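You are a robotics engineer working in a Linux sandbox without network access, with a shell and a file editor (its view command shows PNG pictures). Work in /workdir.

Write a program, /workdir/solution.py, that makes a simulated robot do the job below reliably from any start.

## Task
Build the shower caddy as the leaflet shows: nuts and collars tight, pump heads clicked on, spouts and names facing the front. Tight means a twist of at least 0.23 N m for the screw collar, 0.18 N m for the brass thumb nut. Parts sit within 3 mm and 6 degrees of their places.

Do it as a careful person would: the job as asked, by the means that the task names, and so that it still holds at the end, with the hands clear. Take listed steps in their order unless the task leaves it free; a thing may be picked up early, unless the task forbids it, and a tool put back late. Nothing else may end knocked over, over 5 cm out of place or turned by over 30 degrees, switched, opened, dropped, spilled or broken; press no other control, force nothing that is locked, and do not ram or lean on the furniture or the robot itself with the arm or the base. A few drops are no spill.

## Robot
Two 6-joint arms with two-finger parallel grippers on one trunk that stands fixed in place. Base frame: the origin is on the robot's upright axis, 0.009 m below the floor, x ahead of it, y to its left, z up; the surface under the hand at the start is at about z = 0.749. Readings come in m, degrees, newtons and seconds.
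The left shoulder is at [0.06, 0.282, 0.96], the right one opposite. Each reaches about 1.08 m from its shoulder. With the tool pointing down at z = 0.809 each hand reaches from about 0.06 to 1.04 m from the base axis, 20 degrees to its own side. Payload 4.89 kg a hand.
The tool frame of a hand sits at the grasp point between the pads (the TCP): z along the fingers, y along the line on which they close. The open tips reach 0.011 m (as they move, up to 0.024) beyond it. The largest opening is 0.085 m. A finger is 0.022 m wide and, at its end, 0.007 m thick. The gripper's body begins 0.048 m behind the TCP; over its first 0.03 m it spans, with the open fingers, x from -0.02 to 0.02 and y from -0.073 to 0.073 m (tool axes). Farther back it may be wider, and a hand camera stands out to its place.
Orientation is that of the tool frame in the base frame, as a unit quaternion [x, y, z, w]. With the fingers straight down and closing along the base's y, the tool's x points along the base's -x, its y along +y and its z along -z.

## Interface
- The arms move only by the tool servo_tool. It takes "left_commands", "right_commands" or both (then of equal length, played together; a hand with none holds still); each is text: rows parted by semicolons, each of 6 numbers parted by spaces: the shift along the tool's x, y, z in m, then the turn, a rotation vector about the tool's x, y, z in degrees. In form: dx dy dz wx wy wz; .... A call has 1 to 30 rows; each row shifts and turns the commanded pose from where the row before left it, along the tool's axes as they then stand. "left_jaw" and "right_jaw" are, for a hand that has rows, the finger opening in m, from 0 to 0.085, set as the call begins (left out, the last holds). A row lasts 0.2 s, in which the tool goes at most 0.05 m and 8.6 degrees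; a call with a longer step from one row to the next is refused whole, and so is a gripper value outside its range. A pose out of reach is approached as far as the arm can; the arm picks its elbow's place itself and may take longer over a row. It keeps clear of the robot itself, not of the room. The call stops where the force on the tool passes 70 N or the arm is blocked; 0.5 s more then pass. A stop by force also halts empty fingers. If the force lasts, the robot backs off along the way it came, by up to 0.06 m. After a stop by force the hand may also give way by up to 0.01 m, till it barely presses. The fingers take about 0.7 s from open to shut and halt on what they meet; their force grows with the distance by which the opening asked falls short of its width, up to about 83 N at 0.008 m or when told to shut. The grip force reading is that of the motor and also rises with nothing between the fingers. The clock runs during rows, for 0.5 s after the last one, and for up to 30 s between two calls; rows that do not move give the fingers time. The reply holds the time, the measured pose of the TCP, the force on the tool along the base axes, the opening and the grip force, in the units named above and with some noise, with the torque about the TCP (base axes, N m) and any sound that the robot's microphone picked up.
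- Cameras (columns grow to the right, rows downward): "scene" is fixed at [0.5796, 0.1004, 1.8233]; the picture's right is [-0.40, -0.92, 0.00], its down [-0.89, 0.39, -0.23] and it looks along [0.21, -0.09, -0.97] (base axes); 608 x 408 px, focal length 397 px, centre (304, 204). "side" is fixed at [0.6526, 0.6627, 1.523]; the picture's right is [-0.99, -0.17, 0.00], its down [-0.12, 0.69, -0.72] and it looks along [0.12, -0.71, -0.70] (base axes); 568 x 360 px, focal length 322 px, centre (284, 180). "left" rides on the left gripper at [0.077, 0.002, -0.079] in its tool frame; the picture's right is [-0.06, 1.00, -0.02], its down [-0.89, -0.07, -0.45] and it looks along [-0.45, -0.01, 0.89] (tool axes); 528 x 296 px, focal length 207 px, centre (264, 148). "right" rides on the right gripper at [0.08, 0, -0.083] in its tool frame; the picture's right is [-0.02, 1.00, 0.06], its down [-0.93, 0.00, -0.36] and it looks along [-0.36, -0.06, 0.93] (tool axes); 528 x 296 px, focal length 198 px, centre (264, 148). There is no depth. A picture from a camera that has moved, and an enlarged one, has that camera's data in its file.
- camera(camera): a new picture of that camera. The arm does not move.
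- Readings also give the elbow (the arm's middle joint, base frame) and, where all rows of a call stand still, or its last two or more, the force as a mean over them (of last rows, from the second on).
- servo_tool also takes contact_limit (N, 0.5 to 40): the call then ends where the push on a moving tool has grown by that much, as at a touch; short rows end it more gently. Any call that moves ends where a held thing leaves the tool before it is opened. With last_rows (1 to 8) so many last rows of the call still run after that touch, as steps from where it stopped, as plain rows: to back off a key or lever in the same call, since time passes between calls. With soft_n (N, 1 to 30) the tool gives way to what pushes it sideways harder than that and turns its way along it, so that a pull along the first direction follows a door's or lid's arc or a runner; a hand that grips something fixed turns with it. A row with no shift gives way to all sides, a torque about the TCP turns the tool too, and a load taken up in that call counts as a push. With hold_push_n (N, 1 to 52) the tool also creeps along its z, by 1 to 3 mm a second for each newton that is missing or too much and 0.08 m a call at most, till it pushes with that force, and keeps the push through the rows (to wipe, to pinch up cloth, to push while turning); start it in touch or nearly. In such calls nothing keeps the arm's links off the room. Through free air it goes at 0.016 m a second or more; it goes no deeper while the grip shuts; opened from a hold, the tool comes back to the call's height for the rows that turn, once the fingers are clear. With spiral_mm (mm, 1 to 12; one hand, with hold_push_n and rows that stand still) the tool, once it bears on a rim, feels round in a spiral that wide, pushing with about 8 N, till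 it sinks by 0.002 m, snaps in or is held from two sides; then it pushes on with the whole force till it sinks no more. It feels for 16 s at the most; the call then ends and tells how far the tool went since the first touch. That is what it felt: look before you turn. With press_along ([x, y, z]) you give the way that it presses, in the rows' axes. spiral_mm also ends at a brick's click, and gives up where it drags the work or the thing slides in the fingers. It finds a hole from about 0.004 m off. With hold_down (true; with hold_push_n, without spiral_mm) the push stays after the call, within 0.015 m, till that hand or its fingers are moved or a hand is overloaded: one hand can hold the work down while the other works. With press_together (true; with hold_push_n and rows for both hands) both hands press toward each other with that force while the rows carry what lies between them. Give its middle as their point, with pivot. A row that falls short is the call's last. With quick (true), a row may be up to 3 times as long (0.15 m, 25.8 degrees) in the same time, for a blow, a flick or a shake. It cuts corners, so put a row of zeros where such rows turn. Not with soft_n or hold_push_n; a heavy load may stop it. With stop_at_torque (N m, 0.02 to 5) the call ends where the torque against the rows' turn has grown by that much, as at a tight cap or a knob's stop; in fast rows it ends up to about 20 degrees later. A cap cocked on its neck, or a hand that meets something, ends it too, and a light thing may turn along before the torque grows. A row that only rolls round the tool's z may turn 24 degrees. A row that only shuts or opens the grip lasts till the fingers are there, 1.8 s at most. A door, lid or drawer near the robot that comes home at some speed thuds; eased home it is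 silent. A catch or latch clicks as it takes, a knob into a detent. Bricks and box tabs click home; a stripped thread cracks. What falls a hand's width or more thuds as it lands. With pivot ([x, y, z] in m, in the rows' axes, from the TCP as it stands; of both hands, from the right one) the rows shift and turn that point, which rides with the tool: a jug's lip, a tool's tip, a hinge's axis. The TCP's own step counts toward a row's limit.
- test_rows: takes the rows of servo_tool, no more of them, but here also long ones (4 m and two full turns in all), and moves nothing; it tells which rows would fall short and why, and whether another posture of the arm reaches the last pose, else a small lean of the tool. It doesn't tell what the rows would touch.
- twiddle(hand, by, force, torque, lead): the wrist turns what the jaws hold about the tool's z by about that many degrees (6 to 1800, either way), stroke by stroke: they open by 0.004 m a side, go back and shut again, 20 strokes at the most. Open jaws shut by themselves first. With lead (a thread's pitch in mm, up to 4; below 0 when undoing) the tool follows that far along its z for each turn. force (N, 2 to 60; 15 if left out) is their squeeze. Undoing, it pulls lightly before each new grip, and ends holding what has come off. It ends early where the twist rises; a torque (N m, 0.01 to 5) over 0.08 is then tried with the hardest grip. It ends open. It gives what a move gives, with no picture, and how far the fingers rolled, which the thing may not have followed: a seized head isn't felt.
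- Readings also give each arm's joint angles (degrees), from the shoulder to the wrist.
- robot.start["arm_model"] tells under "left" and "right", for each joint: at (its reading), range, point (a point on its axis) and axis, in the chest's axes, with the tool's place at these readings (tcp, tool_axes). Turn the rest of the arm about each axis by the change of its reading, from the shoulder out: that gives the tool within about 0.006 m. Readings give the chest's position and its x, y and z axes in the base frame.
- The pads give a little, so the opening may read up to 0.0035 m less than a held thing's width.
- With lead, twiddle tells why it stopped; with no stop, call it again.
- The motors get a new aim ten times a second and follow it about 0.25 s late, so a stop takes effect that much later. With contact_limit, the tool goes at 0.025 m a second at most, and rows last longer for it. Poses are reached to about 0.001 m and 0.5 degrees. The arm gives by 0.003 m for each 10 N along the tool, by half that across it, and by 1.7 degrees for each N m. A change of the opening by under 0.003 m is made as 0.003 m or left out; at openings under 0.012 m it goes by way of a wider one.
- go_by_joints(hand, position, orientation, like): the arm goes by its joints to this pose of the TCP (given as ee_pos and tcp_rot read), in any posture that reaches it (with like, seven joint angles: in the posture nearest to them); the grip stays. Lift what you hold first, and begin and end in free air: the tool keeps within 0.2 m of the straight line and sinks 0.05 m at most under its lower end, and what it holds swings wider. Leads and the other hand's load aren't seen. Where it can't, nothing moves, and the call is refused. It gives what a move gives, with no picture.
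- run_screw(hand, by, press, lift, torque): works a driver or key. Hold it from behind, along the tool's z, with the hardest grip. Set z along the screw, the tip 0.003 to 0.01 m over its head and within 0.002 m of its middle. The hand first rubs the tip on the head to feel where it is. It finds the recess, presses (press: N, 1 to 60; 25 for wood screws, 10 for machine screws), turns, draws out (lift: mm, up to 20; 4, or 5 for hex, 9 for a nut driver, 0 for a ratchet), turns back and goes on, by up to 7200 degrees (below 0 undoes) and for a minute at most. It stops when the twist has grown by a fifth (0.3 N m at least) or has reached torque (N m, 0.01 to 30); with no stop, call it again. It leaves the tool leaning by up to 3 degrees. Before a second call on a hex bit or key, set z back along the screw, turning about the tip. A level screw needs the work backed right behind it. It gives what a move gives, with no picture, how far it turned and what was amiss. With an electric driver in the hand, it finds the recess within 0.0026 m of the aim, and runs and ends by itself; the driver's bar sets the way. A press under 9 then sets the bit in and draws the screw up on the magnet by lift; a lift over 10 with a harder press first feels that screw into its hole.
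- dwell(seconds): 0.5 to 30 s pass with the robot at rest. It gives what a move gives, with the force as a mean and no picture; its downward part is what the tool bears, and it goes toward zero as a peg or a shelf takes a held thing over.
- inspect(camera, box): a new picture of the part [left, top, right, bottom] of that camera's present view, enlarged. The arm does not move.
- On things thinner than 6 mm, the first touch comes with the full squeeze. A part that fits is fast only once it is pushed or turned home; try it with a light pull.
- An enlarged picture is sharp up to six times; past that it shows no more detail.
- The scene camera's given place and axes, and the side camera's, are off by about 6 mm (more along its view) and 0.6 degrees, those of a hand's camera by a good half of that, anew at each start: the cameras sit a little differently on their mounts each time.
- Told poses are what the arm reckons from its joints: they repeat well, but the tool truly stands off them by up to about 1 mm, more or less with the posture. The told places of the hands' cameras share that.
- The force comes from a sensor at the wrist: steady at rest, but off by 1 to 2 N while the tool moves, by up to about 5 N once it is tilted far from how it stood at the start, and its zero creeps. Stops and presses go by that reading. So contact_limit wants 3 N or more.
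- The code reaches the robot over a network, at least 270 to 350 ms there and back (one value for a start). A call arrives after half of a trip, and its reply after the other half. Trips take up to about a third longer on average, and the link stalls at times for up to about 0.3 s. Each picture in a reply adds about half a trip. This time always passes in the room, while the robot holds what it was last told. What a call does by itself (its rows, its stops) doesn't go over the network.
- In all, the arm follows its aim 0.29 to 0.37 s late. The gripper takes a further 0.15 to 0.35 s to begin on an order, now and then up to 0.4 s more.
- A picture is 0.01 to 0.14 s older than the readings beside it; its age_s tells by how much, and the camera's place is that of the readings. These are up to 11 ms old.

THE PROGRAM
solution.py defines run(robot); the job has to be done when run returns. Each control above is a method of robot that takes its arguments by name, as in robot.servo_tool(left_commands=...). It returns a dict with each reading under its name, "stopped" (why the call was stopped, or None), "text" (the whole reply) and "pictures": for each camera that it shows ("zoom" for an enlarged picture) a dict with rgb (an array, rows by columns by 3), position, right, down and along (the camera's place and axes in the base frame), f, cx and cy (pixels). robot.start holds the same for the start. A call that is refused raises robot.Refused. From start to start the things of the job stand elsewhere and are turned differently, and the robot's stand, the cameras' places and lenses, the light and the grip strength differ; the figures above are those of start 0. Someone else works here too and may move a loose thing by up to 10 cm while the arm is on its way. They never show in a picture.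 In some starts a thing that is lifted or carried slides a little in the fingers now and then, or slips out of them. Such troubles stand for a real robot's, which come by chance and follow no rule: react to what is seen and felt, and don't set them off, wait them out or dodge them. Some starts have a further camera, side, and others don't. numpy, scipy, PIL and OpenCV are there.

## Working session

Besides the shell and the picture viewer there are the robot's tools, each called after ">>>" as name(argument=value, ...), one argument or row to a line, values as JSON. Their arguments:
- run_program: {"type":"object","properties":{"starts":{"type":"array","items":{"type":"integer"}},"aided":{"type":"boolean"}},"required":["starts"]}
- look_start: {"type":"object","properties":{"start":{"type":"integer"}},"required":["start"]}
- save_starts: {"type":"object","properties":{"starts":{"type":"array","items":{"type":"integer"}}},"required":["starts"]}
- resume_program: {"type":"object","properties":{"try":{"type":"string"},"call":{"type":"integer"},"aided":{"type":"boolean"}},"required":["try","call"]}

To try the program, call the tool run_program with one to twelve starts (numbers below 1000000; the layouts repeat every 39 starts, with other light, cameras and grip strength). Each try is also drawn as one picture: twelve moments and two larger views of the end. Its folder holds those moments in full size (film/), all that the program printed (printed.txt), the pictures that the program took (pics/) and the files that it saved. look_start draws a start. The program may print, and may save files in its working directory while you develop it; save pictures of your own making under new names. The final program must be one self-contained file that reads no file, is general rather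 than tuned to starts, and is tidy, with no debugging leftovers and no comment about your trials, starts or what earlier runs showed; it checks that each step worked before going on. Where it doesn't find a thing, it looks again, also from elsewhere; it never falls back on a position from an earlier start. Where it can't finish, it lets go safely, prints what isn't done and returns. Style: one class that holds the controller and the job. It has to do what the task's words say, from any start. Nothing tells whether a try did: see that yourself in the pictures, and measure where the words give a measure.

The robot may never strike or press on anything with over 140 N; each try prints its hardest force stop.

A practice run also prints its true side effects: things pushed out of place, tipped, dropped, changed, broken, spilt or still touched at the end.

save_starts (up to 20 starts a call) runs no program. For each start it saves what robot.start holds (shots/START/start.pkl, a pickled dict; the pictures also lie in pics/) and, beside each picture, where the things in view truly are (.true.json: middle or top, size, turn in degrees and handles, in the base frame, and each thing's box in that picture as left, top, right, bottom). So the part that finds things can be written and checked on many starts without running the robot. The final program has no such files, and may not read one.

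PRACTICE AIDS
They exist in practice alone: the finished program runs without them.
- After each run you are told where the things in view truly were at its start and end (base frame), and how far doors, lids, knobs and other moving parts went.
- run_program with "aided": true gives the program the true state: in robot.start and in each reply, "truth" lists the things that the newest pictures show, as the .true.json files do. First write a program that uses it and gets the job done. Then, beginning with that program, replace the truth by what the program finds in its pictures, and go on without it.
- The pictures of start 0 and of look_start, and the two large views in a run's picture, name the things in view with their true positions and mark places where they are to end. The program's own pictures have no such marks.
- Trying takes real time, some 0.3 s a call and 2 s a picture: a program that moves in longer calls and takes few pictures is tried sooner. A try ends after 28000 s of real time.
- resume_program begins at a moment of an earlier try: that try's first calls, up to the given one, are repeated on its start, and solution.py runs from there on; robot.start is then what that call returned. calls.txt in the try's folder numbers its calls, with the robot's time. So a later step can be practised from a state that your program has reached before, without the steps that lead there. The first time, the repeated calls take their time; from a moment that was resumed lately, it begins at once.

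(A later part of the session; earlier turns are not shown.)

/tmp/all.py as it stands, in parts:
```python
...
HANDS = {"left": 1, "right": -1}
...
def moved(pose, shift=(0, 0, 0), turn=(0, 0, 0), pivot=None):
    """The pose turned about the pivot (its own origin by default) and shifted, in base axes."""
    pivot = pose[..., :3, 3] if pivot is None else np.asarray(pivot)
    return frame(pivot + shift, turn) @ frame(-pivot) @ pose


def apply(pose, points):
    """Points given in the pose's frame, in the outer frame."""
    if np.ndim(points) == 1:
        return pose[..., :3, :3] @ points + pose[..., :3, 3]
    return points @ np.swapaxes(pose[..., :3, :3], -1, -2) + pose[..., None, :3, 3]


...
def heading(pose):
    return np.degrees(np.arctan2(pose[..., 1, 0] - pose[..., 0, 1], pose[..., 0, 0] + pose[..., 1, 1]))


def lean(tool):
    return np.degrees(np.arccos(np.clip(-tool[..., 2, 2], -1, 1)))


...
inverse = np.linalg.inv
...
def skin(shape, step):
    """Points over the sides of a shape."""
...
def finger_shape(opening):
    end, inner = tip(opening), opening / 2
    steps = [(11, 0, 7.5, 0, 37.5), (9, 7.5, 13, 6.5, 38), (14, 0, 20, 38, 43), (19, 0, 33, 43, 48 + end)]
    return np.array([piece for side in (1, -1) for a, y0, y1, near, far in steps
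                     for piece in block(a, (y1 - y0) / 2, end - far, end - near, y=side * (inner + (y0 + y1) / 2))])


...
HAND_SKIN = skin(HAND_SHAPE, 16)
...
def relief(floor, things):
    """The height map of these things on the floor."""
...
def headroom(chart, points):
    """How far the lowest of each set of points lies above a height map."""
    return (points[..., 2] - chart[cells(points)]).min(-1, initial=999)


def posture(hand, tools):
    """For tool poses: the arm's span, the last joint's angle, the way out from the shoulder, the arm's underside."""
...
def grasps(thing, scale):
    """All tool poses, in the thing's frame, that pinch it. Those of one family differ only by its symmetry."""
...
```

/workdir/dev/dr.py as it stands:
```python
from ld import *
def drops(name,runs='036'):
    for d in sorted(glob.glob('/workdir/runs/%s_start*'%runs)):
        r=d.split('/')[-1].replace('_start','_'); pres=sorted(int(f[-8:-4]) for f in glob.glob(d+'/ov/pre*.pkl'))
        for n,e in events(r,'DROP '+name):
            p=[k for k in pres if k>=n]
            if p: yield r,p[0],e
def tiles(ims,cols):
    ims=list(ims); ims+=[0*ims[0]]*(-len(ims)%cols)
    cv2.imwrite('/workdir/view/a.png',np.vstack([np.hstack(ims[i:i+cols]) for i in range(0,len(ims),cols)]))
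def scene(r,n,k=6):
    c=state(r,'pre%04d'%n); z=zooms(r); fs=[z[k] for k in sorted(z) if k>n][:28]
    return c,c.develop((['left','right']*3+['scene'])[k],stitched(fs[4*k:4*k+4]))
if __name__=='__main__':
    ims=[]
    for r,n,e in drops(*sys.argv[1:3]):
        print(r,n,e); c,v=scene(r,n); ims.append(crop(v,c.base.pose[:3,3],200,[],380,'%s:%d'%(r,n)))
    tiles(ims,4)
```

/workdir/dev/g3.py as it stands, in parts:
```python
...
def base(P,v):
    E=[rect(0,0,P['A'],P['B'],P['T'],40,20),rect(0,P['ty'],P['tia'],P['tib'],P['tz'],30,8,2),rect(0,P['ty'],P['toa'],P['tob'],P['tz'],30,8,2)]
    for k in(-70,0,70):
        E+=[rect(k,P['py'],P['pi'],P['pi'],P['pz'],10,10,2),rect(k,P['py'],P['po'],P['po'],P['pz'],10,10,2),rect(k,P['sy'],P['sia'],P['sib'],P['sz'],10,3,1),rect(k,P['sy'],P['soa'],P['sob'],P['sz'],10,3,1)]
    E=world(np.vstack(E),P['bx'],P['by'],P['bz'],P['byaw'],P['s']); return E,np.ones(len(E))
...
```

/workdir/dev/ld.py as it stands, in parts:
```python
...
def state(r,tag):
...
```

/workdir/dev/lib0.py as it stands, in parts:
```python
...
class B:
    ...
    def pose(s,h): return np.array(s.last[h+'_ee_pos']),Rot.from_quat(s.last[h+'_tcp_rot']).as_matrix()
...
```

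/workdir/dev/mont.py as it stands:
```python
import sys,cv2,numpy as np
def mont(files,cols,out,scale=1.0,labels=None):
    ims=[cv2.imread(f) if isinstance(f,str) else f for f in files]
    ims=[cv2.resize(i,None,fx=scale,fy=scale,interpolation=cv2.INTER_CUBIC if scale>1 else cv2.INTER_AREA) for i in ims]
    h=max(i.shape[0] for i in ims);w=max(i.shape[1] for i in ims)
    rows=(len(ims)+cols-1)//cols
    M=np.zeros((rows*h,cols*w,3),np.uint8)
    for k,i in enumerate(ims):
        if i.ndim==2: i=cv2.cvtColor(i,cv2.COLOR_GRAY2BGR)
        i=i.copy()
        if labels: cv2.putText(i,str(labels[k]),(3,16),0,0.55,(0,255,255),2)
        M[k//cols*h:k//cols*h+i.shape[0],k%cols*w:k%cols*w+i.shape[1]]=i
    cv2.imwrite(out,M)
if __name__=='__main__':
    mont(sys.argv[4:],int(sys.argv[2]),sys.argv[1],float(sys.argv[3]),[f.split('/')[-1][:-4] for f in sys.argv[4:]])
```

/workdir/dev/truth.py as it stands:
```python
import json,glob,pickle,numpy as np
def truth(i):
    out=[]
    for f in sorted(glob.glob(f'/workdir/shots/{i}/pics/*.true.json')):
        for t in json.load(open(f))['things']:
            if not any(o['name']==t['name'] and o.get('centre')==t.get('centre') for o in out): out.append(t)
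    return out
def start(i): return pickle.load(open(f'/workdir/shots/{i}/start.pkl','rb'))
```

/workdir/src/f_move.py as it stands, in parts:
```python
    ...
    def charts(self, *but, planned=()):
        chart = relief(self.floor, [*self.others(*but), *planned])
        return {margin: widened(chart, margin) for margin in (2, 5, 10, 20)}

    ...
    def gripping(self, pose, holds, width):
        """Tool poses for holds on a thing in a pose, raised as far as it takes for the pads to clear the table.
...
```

```bash
cd /workdir; cat src/e_look.py
```

```text
# ---------------------------------------------------------------- the job

class CaddyBuilder:
    """Finds the kit, brings the base within reach and puts the parts on in the leaflet's order."""

    APPROACH, RELEASE = 14, 8
    TRIES = 6
    COLOURS = ("green", "orange", "pink")
    MOVABLE = ("tray", "bottle", "nut", "collar", "head")
    LONG = ("tray", "plate")
    PARK = ((420, 600, 1100), 0, 0)
    LOOKOUTS = (((660, 170, 1080), 0, -8), ((780, 480, 1050), -50, -5), ((520, 520, 1100), -15, 0))

    def __init__(self, robot):
        self.robot = robot
        self.reading, self.tools = None, {}
        self.note(robot.start)
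        self.lens = {camera: robot.start["pictures"][camera] for camera in ("scene", *HANDS)}
        self.mount = {hand: inverse(self.tool(hand)) @ camera_pose(self.lens[hand]) for hand in HANDS}
        self.fix = {camera: np.eye(4) for camera in self.lens}
        self.cast, self.wood = {}, None
        self.scale = 1.0
        self.table = 740.0
        self.floor = np.full(MAP_SIZE, self.table, np.float32)
        self.things = []
        self.base = None
        self.held = None
        self.lost = []
        self.strength = 7.0
        self.grasps = {}
        self.steps = leaflet(self.COLOURS)

    # ------------------------------------------------------------ readings and pictures

    def note(self, reply):
        self.reading = reply
        for hand in HANDS:
            turn = np.degrees(Rotation.from_quat(reply[f"{hand}_tcp_rot"]).as_rotvec())
            self.tools[hand] = frame(1000 * np.array(reply[f"{hand}_ee_pos"]), turn)

    def tool(self, hand):
        return self.tools[hand]

    def gap(self, hand):
        return 1000 * self.reading[f"{hand}_finger_gap"]

    def force(self, hand):
        return np.array(self.reading[f"{hand}_contact_force"])

    def twist(self, hand):
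        return self.reading[f"{hand}_wrist_torque"][2]

    def enlarge(self, camera, box):
        return self.robot.inspect(camera=camera, box=[int(edge) for edge in box])["pictures"]["zoom"]

    def develop(self, camera, picture):
        """Makes a view with the camera's true place, the fingers before it and the camera's colour cast taken out."""
        view = new_view(camera, picture)
        view.pose = view.told @ self.fix[camera]
        if camera in HANDS:
            view.tool = view.told @ inverse(self.mount[camera])
            view.blockers = [(finger_shape(self.gap(camera)), view.tool)]
        if camera not in self.cast:
            pixels = project(view, np.mgrid[680:1050:8, -450:450:8, :1].reshape(3, -1).T + self.table * Z)
            tones = sample(view.tone, pixels[within(view, pixels)])
            blue = np.median(tones[tones[:, 0] < np.percentile(tones[:, 0], 30) + 0.08], axis=0)
            grey = commonest(tones[tones[:, 2] > blue[2], :2], blue[:2] + (0.39, 0))
            self.cast[camera] = Record(grey=np.float32((*grey, blue[2])), blue=blue[:2] - grey)
            if camera == "scene":
                self.wood = commonest(tones[:, :2] - grey, (0.54, 0.08))
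        view.tone, view.blue, view.wood = view.tone - self.cast[camera].grey, self.cast[camera].blue, self.wood
        table = length(view.tone[::3, ::3, :2] - view.blue) < 0.06
        if table.mean() > 0.03:
            view.tone[..., 2] -= np.median(view.tone[::3, ::3, 2][table])
        return view

    def overview(self, camera):
        """All that a camera sees, twice enlarged."""
        high, wide = np.array(self.lens[camera]["rgb"].shape[:2]) // 2
        tiles = [[self.enlarge(camera, (x, y, x + wide, y + high)) for x in (0, wide)] for y in (0, high)]
        whole = np.vstack([np.hstack([tile["rgb"] for tile in row]) for row in tiles])
        return camera, dict(tiles[0][0], rgb=whole)

    def close_up(self, hand, points, margin):
        """A hand camera's picture, enlarged as far as it still shows the points with a margin."""
        lens = self.lens[hand]
        local = apply(inverse(self.tool(hand) @ self.mount[hand] @ self.fix[hand]), points)
        depth = np.maximum(local[:, 2:], 40)
        size = np.array(lens["rgb"].shape[1::-1])
        low = np.maximum((lens["f"] * (local[:, :2] - margin) / depth).min(0) + size / 2, 0)
        high = np.minimum((lens["f"] * (local[:, :2] + margin) / depth).max(0) + size / 2, size)
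        half = np.floor(size / 2 * np.clip(((high - low) / size).max(), 1 / 6, 1))
        middle = np.clip(np.round((low + high) / 2), half, size - half)
        view = self.develop(hand, self.enlarge(hand, (*(middle - half), *(middle + half))))
        self.tools[hand] = view.tool
        return view

    def survey(self):
        """Overviews by both hands from the lookouts, after one by the scene camera with the arms clear."""
        pictures = []
        for lookout in self.LOOKOUTS:
            self.station_both(*lookout)
            pictures += [self.overview(hand) for hand in HANDS]
        self.station_both(*self.PARK)
        return [self.develop(*picture) for picture in [self.overview("scene"), *pictures]]

    # ------------------------------------------------------------ finding things

    def new_thing(self, name, colour=None):
        shape = np.array(SHAPES[name], float) * np.r_[[self.scale] * 8, 1]
        corners = np.vstack(hulls(shape))
        middle = (corners.min(0) + corners.max(0)) / 2 * (1, 1, 0.1 if name == "base" else 1)
        return Record(name=name, kind=KINDS[name], colour=colour or KINDS[name].colour, shape=shape,
                      hulls=hulls(shape), corners=corners, middle=middle, pose=None, seat=None, fast=False,
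                      checked=False, astray=False, slack=self.APPROACH,
                      radius=length((corners - middle) * (1, 1, 0.3)).max())

    def resting(self, thing, astray=False):
        """The ways in which a thing may rest on the table, with its middle over the origin."""
        poses = [frame((self.table + level * self.scale) * Z) for level in thing.kind.stands[:1 + astray]]
        for turn in thing.kind.lies if astray else ():
            lowest = apply(frame(turn=turn), thing.corners)[:, 2].min()
            poses.append(frame((self.table - lowest) * Z, turn))
        return [moved(pose, -apply(pose, thing.middle) * (1, 1, 0)) for pose in poses]

    def others(self, *but):
        return [thing for thing in self.things if not any(thing is other for other in but)]

    def explained(self, view, colour):
        """The pixels of the fingers and of the known things that show in a colour."""
        alike = ("brass", "orange") if colour == "brass" else (colour,)
        known = [outline for thing in self.things if thing.colour in alike
                 for outline in silhouette(view, thing, thing.pose)]
        known += [project(view, apply(place, hull)) for shape, place in view.blockers for hull in hulls(shape)]
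        return fill(np.zeros(view.size[::-1], np.uint8), known, 1)

    def unexplained(self, view, colour):
        """A view without the edges, and the patches of a colour, that known things or the leaflet account for."""
        known = np.zeros_like(view.grain)
        for thing in self.things:
            found = seen_edges(view, thing.shape, thing.pose, self.screens(thing, thing.pose, 30), 2)
            pixels, normals = edge_pixels(view, found, thing.pose)
            np.add.at(known, tuple(np.round(pixels).astype(int).T[::-1]), doubled(normals))
        known = cv2.GaussianBlur(known, (0, 0), 1.5)
        alike = np.minimum(30 * length(known), 1) * np.clip(7 * (unit(view.grain) * unit(known)).sum(-1) - 5.5, 0, 1)
        square = np.float32(view.centre + [(0, 0), (99, 0), (99, 99), (0, 99)])
        ground = np.float32(ground_plan(np.array([sight(view, pixel, self.table * Z) for pixel in square])))
        top = cv2.warpPerspective(np.uint8(self.table_top()), cv2.getPerspectiveTransform(ground, square), view.size)
        rest = shade(view, colour) & top & (1 - self.explained(view, colour))
        view = heeding(view, (1 - alike) * (0.4 + 0.6 * top if colour == "light" else 1))
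        view.masks = {**view.masks, colour: rest} if colour == "light" else view.masks
        return view

    def table_top(self):
        return abs(self.floor - self.table - 24) < 25

    def blobs(self, view, thing):
        """The middle pixel and the half extent of each patch of the thing's colour that nothing known explains."""
        explained = cv2.dilate(self.explained(view, thing.colour), np.ones((7, 7)))
        mask = cv2.morphologyEx(shade(view, thing.colour) & (1 - explained), cv2.MORPH_OPEN, np.ones((3, 3)))
        _, _, stats, middles = cv2.connectedComponentsWithStats(mask)
        top, least = self.table_top(), max(0.15 * np.prod(np.sort(np.ptp(thing.corners, axis=0))[:2]), 40)
        for (_, _, wide, high, area), pixel in zip(stats[1:], middles[1:]):
            point = sight(view, pixel, (self.table + thing.middle[2]) * Z)
            size = pixel_size(view, point)
            if 500 < point[0] < 1170 and top[cells(point)] and least < area * size ** 2 < 40 * thing.radius ** 2 + 9000:
                yield pixel, max(max(wide, high) * size, thing.astray * np.ptp(thing.corners, axis=0).max()) / 2

    def match(self, view, thing, rest, pixel, reach):
        """The best score and pose of a thing that rests so near a pixel, whichever way it is turned."""
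        middle = sight(view, pixel, apply(rest, thing.middle))
        sides = thing.kind.sides * (2 if thing.name == "name" else 1) if rest[2, 2] > 0.9 else 1
        poses = frame(middle * (1, 1, 0)) @ about(Z, np.arange(0, 360 / sides, 10 if sides > 2 else 6)) @ rest
        return sweep(view, thing, poses, np.clip(reach, 15, 200))

    def settle(self, views, thing, pose, reach=6, swing=4, depth=0.25, others=()):
        """Searches one or two views near a pose, then fits the thing to all views. Returns support and pose."""
        turns = [0] if thing.kind.sides == ROUND and abs(pose[2, 2]) > 0.9 else np.linspace(-swing, swing, 3 + swing)
        poses = moved(pose, turn=np.outer(turns, Z), pivot=apply(pose, thing.middle))
        starts = [sweep(view, thing, poses, reach, others=[*view.blockers, *others])[1] for view in views[:2]]
        tilt = 3 if thing.astray or thing.name == "pump" and not thing.seat else 0.1
        return max((refine(views, thing, start, (3, 3, depth, tilt, tilt, 3), others=others)
                    for start in starts + [pose] * (len(views) > 1)), key=lambda fit: fit[0])

    def lift(self, view, views, thing, pose):
        """Slides a pose along a view's line of sight, and tips it, until all views show the thing best."""
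        middle = apply(pose, thing.middle)
        ray = view.pose[:3, 3] - middle
        hinge = unit(np.cross(ray, pose[:3, np.ptp(thing.corners, axis=0).argmax()]))
        tips, heights = np.mgrid[-27:28:3, -3:138 * self.scale:1.5].reshape(2, -1)
        heights += self.table - apply(pose, thing.corners)[:, 2].min()
        guesses = moved(pose, np.outer(heights, ray / ray[2]), np.outer(tips, hinge), middle)
        borne = self.borne(thing, guesses)
        scores = sum(support(each, seen_edges(each, thing.shape, pose, each.blockers, 6), guesses[borne])
                     for each in views if borne.any()) / len(views) - abs(tips[borne]) / 600
        return guesses[borne][scores.argmax()] if borne.any() else pose

    def rolled(self, views, thing, pose):
        """Rated poses of a long thing near a pose, rolled about its length as when one side rests on something."""
        middle = apply(pose, thing.middle)
        for roll in range(-45, 46, 10) if thing.name in self.LONG else ():
            poses = frame(middle) @ about(Z, heading(pose) + np.arange(-9, 10, 1.5)) @ about(X, roll) @ frame(-thing.middle)
            _, guess = sweep(views[0], thing, poses, 45, others=views[0].blockers)
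            _, guess = refine(views[:1], thing, guess, (3, 3, 0.3, 1, 3, 3), guess[:3, :3])
            guess = self.lift(views[0], views, thing, guess)
            clear, guess = refine(views, thing, guess, (3, 3, 3, 6, 6, 4), others=self.screens(thing, guess))
            if self.borne(thing, guess) and guess[2, 2] > 0.6:
                yield Record(clear=clear - 0.03, name=thing.name, pose=guess)

    def borne(self, thing, poses):
        """Whether a thing in each of these poses has something under it and is not sunk in the table."""
        points = apply(poses, np.vstack([thing.corners, thing.corners * (0.5, 0.5, 1)]))
        chart = widened(relief(np.minimum(self.floor, self.table + 12), self.things), 10)
        return (headroom(chart, points) < 10) & (points[..., 2].min(-1) > self.table - 5)

    def sightings(self, view, views, things, hints):
        """Rated poses for those patches in a view, or places near the hints, that look most like one of the things."""
        hints = [(project(view, point), reach) for point, reach in hints]
        guesses = [(*self.match(view, thing, rest, pixel, reach), thing) for thing in things
                   for pixel, reach in [*hints, *self.blobs(view, thing)] for rest in self.resting(thing, thing.astray)]
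        guesses += [(0.9, lost.pose, thing) for thing in things for lost in self.lost if lost.name == thing.name]
        for score, pose, thing in sorted(guesses, key=lambda guess: -guess[0])[:7 * len(things)]:
            _, pose = self.settle([view], thing, pose)
            sigmas = (3, 3, 0.3, 0.1, 0.1, 3)
            if thing.astray:
                sigmas = (3, 3, 3, 6, 6, 4)
                _, pose = refine(views, thing, self.lift(view, views, thing, pose), sigmas)
            clear, pose = refine(views, thing, pose, sigmas, others=self.screens(thing, pose))
            if self.exposed(view, thing, pose, 0.25) and (not thing.astray or self.borne(thing, pose)):
                yield Record(rating=clear + 0.3 * score, clear=clear, name=thing.name, pose=pose)

    def plausible(self, views, thing, pose, share=0.3):
        """Whether the place is vacant and has the thing's colour."""
        coloured = any(coverage(view, thing, pose, self.screens(thing, pose)) > share for view in views)
        return coloured and not self.taken(thing, pose)

    def spot(self, views, wanted):
        """Looks for the wanted things, all of one colour, and adds those that it finds to the known ones."""
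        astray, fits, examined = wanted[0].astray, [], []
        searched = [self.unexplained(view, wanted[0].colour) for view in views] if astray else views
        hints = [(lost.spot, 100) for lost in self.lost] + [(self.base.pose[:3, 3], 170)] if astray else []
        for view in searched:
            fits += self.sightings(view, searched, list({thing.name: thing for thing in wanted}.values()), hints)
            for fit in sorted(fits, key=lambda fit: -fit.rating):
                thing = next((thing for thing in wanted if thing.name == fit.name), None)
                least = (0.35 - 0.15 * astray) if view is searched[-1] else 0.52
                if not thing or fit.clear < least or not self.plausible(views, thing, fit.pose):
< truncated lines 250-337 >
...  raise RuntimeError("the caddy is not to be seen")
        self.correct(landmark, pose)

    def look_from(self, hand, poses, points, margin):
        """Close-ups of the points from each pose, the last one first. The hand stands at the first pose."""
        views = [self.close_up(hand, points, margin)]
        for pose in poses[1:]:
            self.steer(hand, pose)
            views.insert(0, self.close_up(hand, points, margin))
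        return views

    def peer_at(self, thing, pose, height, turns=(0, -60, 60)):
        """Close-ups of where a thing would be in this pose, from where least of it is hidden."""
        middle, choices = apply(pose, thing.middle), []
        for hand in HANDS:
            clearance = self.clearance(hand, 85, 12)
            for turn, (tilt, rise) in itertools.product(turns, ((10, 0), (35, 0), (25, 90))):
                aim = frame(middle, turn * Z) @ about(Y, 10 - tilt) @ frame((height + rise + thing.radius) * Z)
                home = reachable(hand, aim @ about(Y, -10) @ DOWN)
                home = reachable(hand, moved(home, max(20 - clearance(home), 0) * Z))
                effort = length((home - aim)[:3, 3]) + rise + tilt + abs(turn) / 2 - np.sign(middle[1]) * HANDS[hand]
                if clearance(home) > 10 and abs(posture(hand, home).spin) < FULL_SPIN - 10:
                    choices.append((self.outlook(hand, home, 85, thing, pose) / (150 + effort), hand, home))
        if not choices:
            raise RuntimeError(f"no hand can look at the {thing.name}")
        _, hand, home = max(choices, key=lambda choice: choice[0])
        poses = self.vantages(hand, home, 85, thing, pose)
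        self.travel(hand, poses[0], 85)
        return self.look_from(hand, poses, apply(pose, thing.corners), 22)

    def locate(self, hand, thing, reach):
        """Measures a thing from where the hand is and from beside that. Returns the first picture."""
        poses = self.vantages(hand, self.tool(hand), self.gap(hand), thing, thing.pose)[::-1]
        views = self.look_from(hand, poses, self.visible(thing), reach + 3)[::-1]
        self.fit(views, thing, reach)
        return views[0]

    def visible(self, thing):
        """The corners of a thing, less those that are sunk in a bottle or a rack."""
        low = 95 * self.scale if thing.name == "pump" and thing.pose[2, 2] > 0.9 else 0
        return apply(thing.pose, thing.corners[thing.corners[:, 2] >= low])

    def lettered(self, view, thing):
        """A name plate's pose, turned so that the lettering is on its front and, if that is in view, upright."""
        facing = np.sign(apply(inverse(thing.pose), view.pose[:3, 3])[1])
        face = np.mgrid[-21:21:0.25, :1, 10.5:22:0.5].T[:, 0] + 2 * facing * Y
        tones = np.log(sample(view.light, project(view, apply(thing.pose, self.scale * face))).sum(-1) + 0.003)
        strokes = abs(ndimage.gaussian_filter(tones, (2, 1)) - ndimage.gaussian_filter(tones, (2, 10))).mean(1)
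        in_view = strokes.max() > 0.06
        pose = thing.pose @ about(Z, 180 * (in_view == (facing > 0)))
        if in_view and face[strokes.argmax(), 0, 2] < 13.5:
            return moved(pose, turn=180 * pose[:3, 1], pivot=apply(pose, thing.middle))
        return pose

    def read_name(self, thing):
        """Looks at a name plate's face and turns its pose so that the lettering is on its front."""
        along = thing.pose[:2, 0] * np.sign(thing.pose[1, 0])
        views = self.peer_at(thing, thing.pose, 45, [np.degrees(np.arctan2(-along[0], along[1]))])
        self.fit(views, thing, 14)
        thing.pose, thing.checked = self.lettered(views[0], thing), True

    def map_floor(self, views):
        """Maps the table top, with the stands on it as low humps and the leaflet as a high one."""
        ground = np.dstack([np.moveaxis(np.indices(MAP_SIZE), 0, -1) * CELL + MAP_CORNER, np.full(MAP_SIZE, self.table)])
        bare = np.zeros(MAP_SIZE, np.uint8)
        for view in views:
            pixels = project(view, ground)
            bare |= sample(shade(view, "table"), pixels, cv2.INTER_NEAREST) & within(view, pixels)
        patches, _ = ndimage.label(narrowed(bare, 6))
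        top = cv2.findNonZero((patches == 1 + np.bincount(patches.ravel())[1:].argmax()).astype(np.uint8))
        top = widened(fill(np.zeros(MAP_SIZE, np.uint8), [top[:, 0]], 1), 3)
        on_table = [thing for thing in self.things
                    if thing.name not in ("plate", "name") or apply(thing.pose, thing.middle)[2] < self.table + 9]
        loose = fill(0 * bare, [ground_plan(apply(thing.pose, thing.corners)) for thing in on_table], 1)
        unexplained = top & (1 - bare) & (1 - widened(loose, 8))
        self.floor = np.where(top, self.table, self.table - 50).astype(np.float32)
        self.floor[widened(narrowed(unexplained, 3), 3) > 0] = self.table + 11 * self.scale
        self.floor[widened(narrowed(unexplained, 48), 68) & unexplained > 0] = self.table + 300

    def taken(self, thing, pose):
        """Whether a known thing, its through holes included, already fills the place."""
        core = apply(pose, thing.middle + 0.7 * (thing.corners - thing.middle))
        solids = [(other.shape[(other.shape[:, 8] > 0) | (other.shape[:, 4] > 0)], inverse(other.pose))
                  for other in self.others(thing) if other.name not in ("rack", "base")]
        return any(np.mean(distance(shape, apply(back, core)) < 1 - thing.astray) > 0.15 for shape, back in solids)

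    def missing(self):
        """New things for all of the kit that is not known, in groups that may be mistaken for each other."""
        groups = [[(name, None, 1)] for name in ("base", "plate", "tray", "rack")]
        groups += [[(name, colour, 1)] for name in ("bottle", "name") for colour in self.COLOURS]
        groups += [[("pump", None, 3)], [("head", None, 3), ("collar", None, 3)], [("nut", None, 2)]]
        groups = [[self.new_thing(name, colour) for name, colour, count in group
                   for _ in range(count - len(self.known(name, colour)))] for group in groups]
        return [group for group in groups if group]

    def known(self, name, colour=None):
        return [thing for thing in self.things if thing.name == name and colour in (None, thing.colour)]

    def aim_at_fingers(self, hand, views):
        """Corrects a hand camera's place so that it sees the pads where they are."""
        pads = pad_edges(self.gap(hand))
        grain = cv2.GaussianBlur(sum(view.grain for view in views), (0, 0), 1.5)
        shifts = np.mgrid[-10:10.1:1, -10:10.1:0.8, -12:12.1:1].reshape(3, -1).T
        pixels = project(views[0], pads[::3, :3] - shifts[:, None], self.mount[hand])
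        normals = edge_pixels(views[0], pads[::3], np.eye(4), self.mount[hand])[1]
        rough = moved(self.mount[hand], shifts[(sample(grain, pixels) * doubled(normals)).sum((1, 2)).argmax()])
        x = adjust([(view, pads) for view in views], lambda x: [(np.eye(4), moved(rough, x[:3], x[3:]))] * len(views),
                   (3, 3, 3, 0.3, 0.3, 0.3), (3, 2, 1.5, 1, 0.7))
        self.fix[hand] = inverse(self.mount[hand]) @ moved(rough, x[:3], x[3:])
        for view in views:
            view.pose = view.told @ self.fix[hand]

    def find_base(self, views):
        """The base's pose, with the kit's size set so that it stands on the table at the height assumed."""
        for view in views:
            guesses = []
            for self.scale in (0.94, 1.0, 1.06):
                base = self.new_thing("base")
                for pixel, reach in self.blobs(view, base):
                    score, pose = self.match(view, base, self.resting(base)[0], pixel, reach)
                    guesses += [(score, self.scale, base, pose @ about(Z, turn)) for turn in (0, 180)]
            fits = [(*self.settle([view], base, pose, 12, depth=20), scale)
                    for _, scale, base, pose in sorted(guesses, key=lambda guess: -guess[0])[:6]]
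            clear, pose, self.scale = max(fits, key=lambda fit: fit[0], default=(0, None, 1.0))
            if clear > 0.4:
                ray = (pose - view.pose)[:3, 3]
                growth = (self.table - pose[2, 3]) / ray[2]
                self.scale *= 1 + growth
                return moved(pose, growth * ray)
        raise RuntimeError("the base is not to be seen")

    def gauge(self, views):
        """Finds the base and, from where the hands' sight lines to it meet, the kit's size and the table's height."""
        rough, base = self.find_base(views), self.new_thing("base")
        scene, *sights = (Record(view=view, eye=view.pose[:3, 3], pose=self.settle([view], base, rough, 35, 2, 20)[1],
                                 edges=seen_edges(view, base.shape, rough, view.blockers)) for view in views)
        meetings = []
        for two in itertools.permutations(sights, 2):
            system = np.vstack([np.c_[np.eye(3), each.eye - each.pose[:3, 3]] for each in two])
            *where, stretch = np.linalg.lstsq(system, np.concatenate([each.eye for each in two]), rcond=None)[0]
            pose = frame(where, heading(two[0].pose) * Z)
            shown = sum(len(each.edges) * support(each.view, each.edges, pose @ np.diag([stretch] * 3 + [1]))
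                        for each in sights)
            meetings.append((shown * (abs(stretch - 1) < 0.08), pose, stretch))
        _, pose, stretch = max(meetings, key=lambda meeting: meeting[0])
        self.scale, self.table = self.scale * stretch, pose[2, 3]
        self.base = self.new_thing("base")
        self.base.pose, self.things = pose, [self.base]
        scene.view.pose = moved(scene.view.pose, pose[:3, 3] - scene.eye - (scene.pose[:3, 3] - scene.eye) * stretch)
        self.fix["scene"] = inverse(scene.view.told) @ scene.view.pose

    def calibrate(self, views, things):
        """Fits the cameras' places, the kit's size and the table's height to the pads and to these things."""
        cameras = list(self.fix)
        items = [(view, i, seen_edges(view, thing.shape, thing.pose, view.blockers + self.screens(thing, thing.pose), 6))
                 for view in views for i, thing in enumerate(things)]
        items = [item for item in items if len(item[2]) >= 12]
        items += [(view, None, pad_edges(self.gap(view.camera))) for view in views if view.camera in HANDS]

        def unpack(x):
            fixes = {camera: self.fix[camera] @ frame(part[:3], part[3:])
                     for camera, part in zip(cameras, x[2:20].reshape(3, 6))}
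            return fixes, [moved(thing.pose, (dx, dy, x[1]), turn * Z)
                           for thing, (dx, dy, turn) in zip(things, x[20:].reshape(-1, 3))]

        def place(x):
            fixes, poses = unpack(x)
            grow = np.diag([1 + x[0]] * 3 + [1])
            return [(view.tool if i is None else poses[i] @ grow, view.told @ fixes[view.camera]) for view, i, _ in items]

        sigmas = [0.02, 5] + [10] * 3 + [0.6] * 3 + ([2] * 3 + [0.3] * 3) * 2 + [3, 3, 1] * len(things)
        x = adjust([(view, found) for view, _, found in items], place, sigmas, (3, 2, 1.5, 1, 1))
        self.fix, poses = unpack(x)
        self.scale, self.table = self.scale * (1 + x[0]), self.table + x[1]
        for thing in self.things:
            vars(thing).update(vars(self.new_thing(thing.name, thing.colour)), pose=moved(thing.pose, x[1] * Z))
        for thing, pose in zip(things, poses):
            thing.pose = pose
        for view in views:
            view.pose = view.told @ self.fix[view.camera]

    def first_look(self):
        views = self.survey()
        for hand in HANDS:
            self.aim_at_fingers(hand, [view for view in views if view.camera == hand])
        self.gauge(views)
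        self.calibrate(views, self.things)
        for name in ("plate", "tray"):
            self.spot(views, [self.new_thing(name)])
        self.calibrate(views, self.things)
        for group in self.missing():
            if group[0].name in ("rack", "bottle"):
                self.spot(views, group)
        self.map_floor(views)
        for group in self.missing():
            self.spot(views, group)
        self.calibrate(views, [thing for thing in self.things if thing.name in ("base", "plate", "collar", "nut")])
        self.map_floor(views)
        if self.missing():
            self.review()

    def review(self):
        """Looks the table over again, and the seats too as long as the lock plate does not hold the parts in them."""
        views = self.survey()
        self.find_caddy(views, self.base.pose[:3, 3])
        self.recount(views, [thing for thing in self.others(self.base) if not thing.seat])
        if not self.missing() and self.landmark() is self.base:
            self.recount(views, [thing for thing in self.things if thing.seat and self.exposed(views[0], thing, thing.pose, 0.5)])
        if not self.missing():
            self.map_floor(views)

    def recount(self, views, things):
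        """Forgets those of the things that are not where they were, and looks for all that is missing."""
        for thing in things:
            clear, _ = refine(views, thing, thing.pose, (2, 2, 0.3, 0.1, 0.1, 2), others=self.screens(thing, thing.pose))
            if clear < (0.3 if thing.seat else 0.4):
                self.lose(thing, thing.pose)
        for group in self.missing():
            for thing in group:
                thing.astray = thing.name != "rack"
            self.spot(views, group)

    def exposed(self, view, thing, pose, share):
        """Whether other things leave more than this share of a thing's edges in view."""
        seen, whole = (len(seen_edges(view, thing.shape, pose, each)) for each in (self.screens(thing, pose), ()))
        return seen > share * whole

    def examine(self, thing, rough, wanted):
        """Looks from near at what may be a stray thing. Returns which of the wanted it is, if any, and how it lies."""
        views, kinds = self.peer_at(thing, rough, 60), {other.name: other for other in wanted}
        searched = [self.unexplained(view, thing.colour) for view in views]
        clear, pose = self.settle(searched, thing, rough, depth=3, others=self.screens(thing, rough))
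        fits = [Record(clear=clear + 0.02, name=thing.name, pose=pose), *self.rolled(searched, thing, rough),
                *self.sightings(searched[0], searched, list(kinds.values()), [(apply(rough, thing.middle), 40)])]
        for fit in fits:
            fit.weakest = weakest(views, kinds[fit.name], fit.pose, self.screens(thing, fit.pose))
        for fit in sorted(fits, key=lambda fit: -fit.clear - fit.weakest * (fit.name in self.LONG)):
            share = 0.1 if fit.name == "plate" else 0.4  # The lock plate mirrors the bottles' colours.
            if fit.clear > 0.45 and fit.weakest > 0.2 and self.plausible(views, kinds[fit.name], fit.pose, share):
                return kinds[fit.name], fit
        return None, None
```

```bash
cd /workdir/dev; cat ld.py; cat ex.py; cat sim.py; cat mk.sh
```

```text
import os; os.environ['OMP_NUM_THREADS']=os.environ['OPENBLAS_NUM_THREADS']='1'
import json,glob,sys,re,pickle,time
sys.path.insert(0,'/workdir/dev')
_src=''.join(open(f).read() for f in sorted(glob.glob('/workdir/src/*.py'))); open('/tmp/all.py','w').write(_src); exec(compile(_src,'/tmp/all.py','exec')); cv2.setNumThreads(0)
from truth import truth,start
from mont import mont
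np.set_printoptions(precision=2,suppress=True,linewidth=170)
def pic(f):
    j=json.load(open(f[:-3]+'json')); j['rgb']=cv2.imread(f)[...,::-1].copy(); return j
def stitched(fs):
    p=[pic(f) for f in fs]; a=[q['rgb'] for q in p]
    return dict(p[0],rgb=np.vstack([np.hstack(a[:2]),np.hstack(a[2:])]))
def toolpose(r,h): return frame(1000*np.array(r[h+'_ee_pos']),Rotation.from_quat(r[h+'_tcp_rot']).as_rotvec(degrees=True))
def mount(i,h): s=start(i); return inverse(toolpose(s,h))@camera_pose(s['pictures'][h])
def survey_pics(i):
    fs=sorted(glob.glob(f'/workdir/runs/012_start{i}/pics/*zoom.png'))
    return [(c,stitched(fs[4*k:4*k+4])) for k,c in enumerate(['left','right']*3+['scene'])]
def show(v,sets,k=1.,gam=.42):
    im=cv2.resize((255*v.light[...,::-1]**gam).clip(0,255).astype('u1'),None,fx=k,fy=k,interpolation=cv2.INTER_CUBIC)
    for P,c in zip(sets,itertools.cycle([(0,0,255),(0,255,0),(255,0,255),(0,255,255)])):
        for u in project(v,P):
            if abs(u).max()<3000: cv2.circle(im,tuple(np.round(((u+.5)*k-.5)*16).astype(int)),10,c,-1,cv2.LINE_AA,4)
    return im
def rundir(r): return '/workdir/runs/'+r.replace('_','_start',1)
def zooms(r):
    d=rundir(r); ns=[int(l.split()[0]) for l in open(d+'/calls.txt') if 'inspect' in l]
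    return dict(zip(ns,sorted(glob.glob(d+'/pics/*zoom.png'),key=lambda f:int(f.split('/')[-1].split('_')[0]))))
def state(r,tag):
    c=CaddyBuilder(Record(start=start(int(r.split('_')[1])%39))); d=rundir(r); c.floor=pickle.load(open(d+'/ov/first.pkl','rb'))['floor']
    vars(c).update(pickle.load(open(d+'/ov/%s.pkl'%('%04d'%tag if isinstance(tag,int) else tag),'rb')))
    if not isinstance(c.lost,list): c.lost=[] if c.lost is None else [Record(name='',spot=c.lost)]
    for t in c.things: vars(t).update({k:v for k,v in vars(c.new_thing(t.name,t.colour)).items() if k not in ('pose','seat','checked','fast','astray') or not hasattr(t,k)})
    if not isinstance(c.cast['scene'],Record):
        f=d+'/ov/cast.pkl'
        if not os.path.exists(f): c.cast={}; first_views(r,c); pickle.dump((c.cast,c.wood),open(f,'wb'))
        c.cast,c.wood=pickle.load(open(f,'rb'))
    return c
def moment(r,n):
    """builder state and view of close-up call n"""
    c=state(r,n); p=pic(zooms(r)[n]); h=min(HANDS,key=lambda h:length(c.tool(h)[:3,3]-camera_pose(p)[:3,3]))
    return c,c.develop(h,p)
def events(r,pat): return [(int(m[0]),m[1]) for m in re.findall(r'#(\d+) (%s.*)'%pat,open(rundir(r)+'/log.txt').read())]
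def over(v,items,k=1.5,txt=''):
    im=show(v,[apply(P,seen_edges(v,t.shape,P,v.blockers+o,5)[:,:3]) for t,P,o in items],k); cv2.putText(im,txt,(4,20),0,.7,(0,255,255),2); return im
def first_views(r,c):
    fs=list(zooms(r).values())[:28]; ps=[(cam,stitched(fs[4*k:4*k+4])) for k,cam in enumerate(['left','right']*3+['scene'])]
    return [c.develop(*p) for p in ps[-1:]+ps[:-1]]
def review_views(r,n):
    """state before the review that began after call n, and its survey"""
    c=state(r,'pre%04d'%n); z=zooms(r); fs=[z[k] for k in sorted(z) if k>n][:28]
    for h in HANDS: c.reading[h+'_finger_gap']=.085
    ps=[(cam,stitched(fs[4*k:4*k+4])) for k,cam in enumerate(['left','right']*3+['scene'])]
    return c,[c.develop(*p) for p in ps[-1:]+ps[:-1]]
def crop(v,point,half,items=(),out=330,txt=''):
    u=project(v,np.array(point,float)); h=half/pixel_size(v,np.array(point,float)); k=out/2/h
    M=np.array([[k,0,out/2-k*u[0]],[0,k,out/2-k*u[1]]]); im=cv2.warpAffine((255*v.light[...,::-1]**.45).clip(0,255).astype('u1'),M,(out,out),flags=cv2.INTER_CUBIC)
    for (t,P),col in zip(items,itertools.cycle([(0,0,255),(0,200,0),(255,0,255)])):
        for q in project(v,apply(P,seen_edges(v,t.shape,P,v.blockers,4/k*1.2)[:,:3]))@M[:,:2].T+M[:,2]: cv2.circle(im,tuple(np.round(q*16).astype(int)),8,col,-1,cv2.LINE_AA,4)
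    cv2.putText(im,txt,(4,16),0,.5,(0,255,255),1); return im
# offline close examination of recorded EXAM views: ex.py cols run:n,n ...
from dr import *
import multiprocessing as mp
def exam(a):
    r,n=a; e=dict(events(r,'EXAM'))[n]; name=e.split()[1]; num=re.findall(r'-?\d+\.?\d*',e); pos=np.array(num[:3],float); h,t=map(float,num[3:5])
    ns=[int(k) for k in re.search(r'\[([\d, ]+)\]$',e.strip())[1].split(',')]
    ms=[moment(r,k) for k in ns]; c=ms[0][0]; views=[m[1] for m in ms]
    g=[g for g in c.missing() if any(t.name==name for t in g)][0]
    for x in g: x.astray=True
    th=[x for x in g if x.name==name][0]; rough=frame(pos,h*Z)@about(X,t*(t>35)); c.peer_at=lambda *a:views; t0=time.process_time()
    got,fit=c.examine(th,rough,g); s='%s:%d %s %.0fs '%(r,n,name,time.process_time()-t0)
    if got:
        got.pose=fit.pose; c.things.append(got); p=c.picks(got)
        s+='-> %s %.2f %s tilt %.0f weakest %.2f picks %d %s'%(got.name,fit.clear,apply(fit.pose,got.middle).round(0),np.degrees(np.arccos(fit.pose[2,2])),weakest(views,got,fit.pose,c.screens(got,fit.pose)),len(p),sorted({round(g.hold.width) for _,g in p.values()}))
    return s,crop(views[0],apply(fit.pose if got else rough,th.middle),max(th.radius,th.corners[:,2].max()/2)*1.1+15,[(got,fit.pose)] if got else [],330,'%s:%d'%(r,n))
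if __name__=='__main__':
    jobs=[(a.split(':')[0],int(n)) for a in sys.argv[2:] for n in a.split(':')[1].split(',')]; ims=[]
    for s,im in mp.Pool(2).imap(exam,jobs): print(s,flush=True); ims.append(im)
    tiles(ims,int(sys.argv[1]))
# kinematic dry run of the planner on a saved first look
from ld import *
import multiprocessing as mp
class Fake:
    class Refused(Exception): pass
    def __init__(s,c): s.c=c; s.t=0; s.out=[]
    def servo_tool(s,**k):
        c=s.c; r=dict(c.reading,stopped=None,text='snap')
        for h in HANDS:
            if h+'_commands' not in k: continue
            rows=np.array([[float(x) for x in a.split()] for a in k[h+'_commands'].split(';')]); T=c.tool(h); q=3 if k.get('quick') else 1
            for a in rows:
                assert length(a[:3])<=.05*q and length(a[3:])<=max(8.6*q,24*(length(a[3:5])<1e-3)),(a,k.keys())
                T=T@frame(1000*a[:3],a[3:]); p=posture(h,T)
                if p.span>816 or abs(p.spin)>174: s.out.append('[span %.0f spin %.0f]'%(p.span,p.spin))
            r[h+'_ee_pos']=T[:3,3]/1000; r[h+'_tcp_rot']=Rotation.from_matrix(T[:3,:3]).as_quat()
            if h+'_jaw' in k: r[h+'_finger_gap']=k[h+'_jaw'] or .013
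        s.t+=.85+.2*len(rows); return r
def load(f):
    c=CaddyBuilder(Record(start=start(0))); d=pickle.load(open(f,'rb'))
    for k in ('scale','table','floor','things','base'): setattr(c,k,d[k])
    for t in c.things: vars(t).update(vars(c.new_thing(t.name,t.colour)),pose=t.pose)
    return c
def stub(c,o):
    import ld; ld.refine=lambda v,t,p,*a,**k:(1,p); rng=np.random.default_rng(int(c.table*100))
    c.find_caddy=c.fit=c.check_grip=c.confirm=c.watch=lambda *a,**k:None
    c.close_up=lambda h,*a:Record(blockers=[],tool=c.tool(h),pose=c.tool(h)@c.mount[h],f=200,centre=np.array([264,148]),size=np.array([528,296]))
    def rn(t):
        t.checked=True
        if rng.random()<.5: t.pose=t.pose@about(Z,180); return True
    c.read_name=rn; tk=c.take
    def take(t,p):
        j=c.jaws; c.jaws=lambda h,w:j(h,p.pick.width); tk(t,p); c.jaws=j; c.strength=7; o.append('%s:%s%d(%.0f)'%(t.name[:3],p.hand[0],p.pick.tilt,p.cost))
    c.take=take
    def screw(t):
        h,g,arc=c.stroke_plan(t); o.append('~%s%d/%d'%(h[0],g.tilt,10*len(arc)-10)); c.fasten(t)
    c.screw=screw
def dry(f):
    c=load(f); R=c.robot=Fake(c); o=R.out; t0=time.process_time(); c.station_both(*c.PARK); stub(c,o)
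    b=lambda:'(%.0f,%.0f,%.0f)'%(*c.base.pose[:2,3],heading(c.base.pose))
    hl=c.haul; c.haul=lambda g,p,l:(hl(g,p,l),o.append('HAUL%s^%.0f%s'%([int(q.pick.tilt) for q in p],l,b())))
    o.append(b())
    try: c.bring_base()
    except RuntimeError as e: o.append('!!'+str(e))
    o.append(b()); pickle.dump({k:getattr(c,k) for k in ('scale','table','floor','things','base')},open('/tmp/b%s.pkl'%re.findall(r'\d+',f)[-1],'wb'))
    while c.left_to_do():
        try: c.install()
        except (RuntimeError,ValueError) as e: o.append('!!'+str(e)[:40]); k=c.left_to_do()[0]; c.steps=[x for x in c.steps if x is not k]
    return '%s t%.0f cpu%.0f '%(re.findall(r'\d+',f)[-1],R.t,time.process_time()-t0)+' '.join(o)
if __name__=='__main__':
    for r in mp.Pool(2).imap(dry,sys.argv[1:]): print(r,flush=True)
#!/bin/bash
# dev build: solution.py = src + harness (+ optional extra line)
cd /workdir; cat src/*.py dev/harness.py > solution.py; echo "$1" >> solution.py; python3 -m py_compile solution.py
```

```bash
cd /workdir; sed -n 248,340p src/e_look.py
```

```text
                least = (0.35 - 0.15 * astray) if view is searched[-1] else 0.52
                if not thing or fit.clear < least or not self.plausible(views, thing, fit.pose):
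                    continue
                if astray:
                    middle = apply(fit.pose, thing.middle)
                    if len(examined) > 4 or any(length(middle - other) < 12 for other in examined):
                        continue
                    examined.append(middle)
                    thing, fit = self.examine(thing, fit.pose, wanted)
                if thing:
                    self.adopt(thing, fit.pose)
                    wanted = [other for other in wanted if other is not thing]
            if not wanted:
                return

    def adopt(self, thing, pose):
        """Adds a thing to the known ones. A tray that is all but flat on the table stands on it."""
        if thing.name == "tray" and abs(pose[2, 3] - self.table) < 3 and pose[2, 2] > 0.997:
            pose, thing.astray = frame((*pose[:2, 3], self.table), heading(pose) * Z), False
        thing.pose = pose
        self.things.append(thing)

    def screens(self, thing, pose, near=170):
        """The shapes and poses of what stands near enough to hide the thing."""
        slot = [(np.array(block(60, 18, 0, 8 * self.scale) + hollow(60, 2.6, 1, 8)), pose)]
        around = [(other.shape, other.pose) for other in self.others(thing, self.held and self.held.thing)
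                  if length((other.pose - pose)[:2, 3]) < near + other.radius]
        return around + slot * self.racked(thing, pose)

    def racked(self, thing, pose):
        """Whether this is a name plate that stands in its wooden rack."""
        return bool(thing.name == "name" and not thing.seat and pose[2, 2] > 0.9 and 3 < pose[2, 3] - self.table < 9)

    def fit(self, views, thing, reach):
        """Measures a thing that should be within reach of where it is thought to be."""
        depth = 0.25 if len(views) < 2 else 0.6 if thing.name == "tray" and not thing.astray else 2
        freedom = (depth, self.screens(thing, thing.pose))
        clear, pose = self.settle(views, thing, thing.pose, reach, 4, *freedom)
        if clear < 0.6:
            wider = self.settle(views, thing, thing.pose, 22, 16, *freedom)
            clear, pose = wider if wider[0] > max(clear + 0.12, 0.5) else (clear, pose)
        shifted = (thing.name in self.LONG and thing is not self.landmark()
                   and weakest(views, thing, pose, self.screens(thing, pose)) < 0.15)
        if clear < 0.35 or shifted:
            if not thing.seat and thing is not self.base:
                self.lose(thing, thing.pose)
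            raise RuntimeError(f"the {thing.name} is not where it should be")
        self.correct(thing, pose)
        if len(views) > 1 and thing.kind.stands == (0,) and not thing.seat and not thing.astray:
            self.level(thing)

    def level(self, thing):
        """Brings the table, and what lies loose on it, nearer to the height at which a thing is seen to stand."""
        shift = 0.3 * np.clip(thing.pose[2, 3] - self.table, -3, 3)
        self.table += shift
        self.floor += shift
        for other in self.others(thing, self.base):
            other.pose = moved(other.pose, shift * Z * (not other.seat))

    def lose(self, thing, pose):
        """Forgets a thing, but for where it last was."""
        if thing is self.base:
            thing.pose = frame((*pose[:2, 3], self.table), heading(pose) * Z)
        else:
            self.things = self.others(thing)
            self.lost = [*self.lost[-2:], Record(name=thing.name, pose=thing.pose, spot=(*pose[:2, 3], self.table))]

    def correct(self, thing, pose):
        """Notes a thing's pose. With the base or the lock plate on it, the whole caddy shifts and turns."""
        if thing is self.base or thing is self.landmark():
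            was = thing.pose
            shift, turn = (pose - was)[:3, 3] * (1, 1, 0), wrap(heading(pose) - heading(was)) * Z
            for other in self.things:
                if other.seat or other is self.base:
                    other.pose = moved(other.pose, shift, turn, was[:3, 3])
        thing.pose = pose

    def landmark(self):
        """The part by which the caddy is best seen from above."""
        return next((plate for plate in self.known("plate") if plate.seat), self.base)

    def find_caddy(self, views, pivot):
        """Measures the caddy, which may have been shifted or have turned about the pivot."""
        landmark, fits = self.landmark(), []
        for swing, reach in ((0, 4), (50, 14), (30, 110)):
            poses = moved(landmark.pose, turn=np.outer(np.arange(-swing, swing + 1, 2), Z), pivot=pivot)
            fits.append(self.settle(views, landmark, sweep(views[0], landmark, poses, reach)[1], 8, 2))
        clear, pose = max(fits, key=lambda fit: fit[0])
        if clear < 0.3:
            raise RuntimeError("the caddy is not to be seen")
        self.correct(landmark, pose)

    def look_from(self, hand, poses, points, margin):
```

```bash
cd /workdir/dev; cat > t40.py <<'E'
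from ld import *
for r,tag,name in (('038_143','look0476','head'),('038_151','look0147','bottle')):
    c=state(r,tag); t=[t for t in c.things if t.name==name and t.astray][0]
    print(r,'base',c.base.pose[:3,3],heading(c.base.pose),'scale',c.scale,'table',c.table)
    print(' thing in base frame',apply(inverse(c.base.pose)@t.pose,t.middle)/c.scale, (inverse(c.base.pose)@t.pose)[:3,:3])
    ch=c.charts(t); G=grasps(t,c.scale)
    for w in {g.width for g in G}:
        g=[x for x in G if x.width==w]; T=c.gripping(t.pose,np.array([x.pose for x in g]),w)
        for h in HANDS:
            ok=(lean(T)<60)&(abs(T[:,2,1])<.4)
            if not ok.any(): continue
            TT=T[ok]; p=posture(h,TT); hi=posture(h,moved(TT,40*Z)); sp=np.maximum(p.span,hi.span)
            f=headroom(ch[2],apply(TT,skin(finger_shape(w+6),6))); b=headroom(ch[10],np.concatenate([apply(TT,HAND_SKIN),p.underside],1))
            good=(sp<806)&(abs(p.spin)<170)
            print('  w %.0f %s n %d reach %d minspan %.0f'%(w,h,ok.sum(),good.sum(),sp.min()), 'fingers ok',(f[good]>.3).sum(),'body ok',(b[good]>6).sum(), 'best body',b[good&(f>.3)].max(initial=-999))
E
python3 t40.py
```

```text
038_143 base [841.17 -40.39 746.75] -96.46900886503022 scale 1.006953161905367 table 746.3855242461948
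 thing in base frame [-136.88  -13.05   10.52] [[ 0.01 -0.99 -0.16]
 [ 0.15  0.16 -0.98]
 [ 0.99 -0.01  0.15]]
  w 55 left n 60 reach 18 minspan 575 fingers ok 0 body ok 9 best body -999.0
  w 55 right n 60 reach 26 minspan 736 fingers ok 0 body ok 18 best body -999.0
038_151 base [835.55 -39.62 735.73] -103.68391073772014 scale 0.9437109348169476 table 736.7453711970652
 thing in base frame [-368.84  145.24   25.27] [[-0.64  0.01 -0.77]
 [-0.77 -0.02  0.64]
 [-0.01  1.    0.02]]
  w 45 left n 42 reach 6 minspan 801 fingers ok 6 body ok 0 best body -225.6188214434253
  w 45 right n 42 reach 0 minspan 952 fingers ok 0 body ok 0 best body -999.0
  w 23 left n 20 reach 0 minspan 1078 fingers ok 0 body ok 0 best body -999.0
  w 23 right n 20 reach 0 minspan 1341 fingers ok 0 body ok 0 best body -999.0
```

```bash
cd /workdir/dev; cat > t41.py <<'E'
from ld import *
ims=[]
for r,tag,name in (('038_143','look0476','head'),('038_151','look0147','bottle')):
    c=state(r,tag); ch=relief(c.floor,c.things)-c.table
    im=cv2.applyColorMap(np.uint8(np.clip(np.sqrt(np.maximum(ch+50,0))*13,0,255)),cv2.COLORMAP_TURBO)[::-1,::-1][80:560,250:950]
    ims.append(im)
cv2.imwrite('/workdir/view/a.png',np.hstack(ims))
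E
python3 t41.py; ls /workdir/runs/038_start151/ /workdir/runs/038_start151/film
```

```text
/workdir/runs/038_start151/:
calls.txt
film
film.png
log.txt
ov
pics
printed.txt
solution.py

/workdir/runs/038_start151/film:
00_0s.png
01_17s.png
02_74s.png
03_103s.png
04_124s.png
05_157s.png
06_199s.png
07_234s.png
08_295s.png
09_364s.png
10_479s.png
11_561s.png
```

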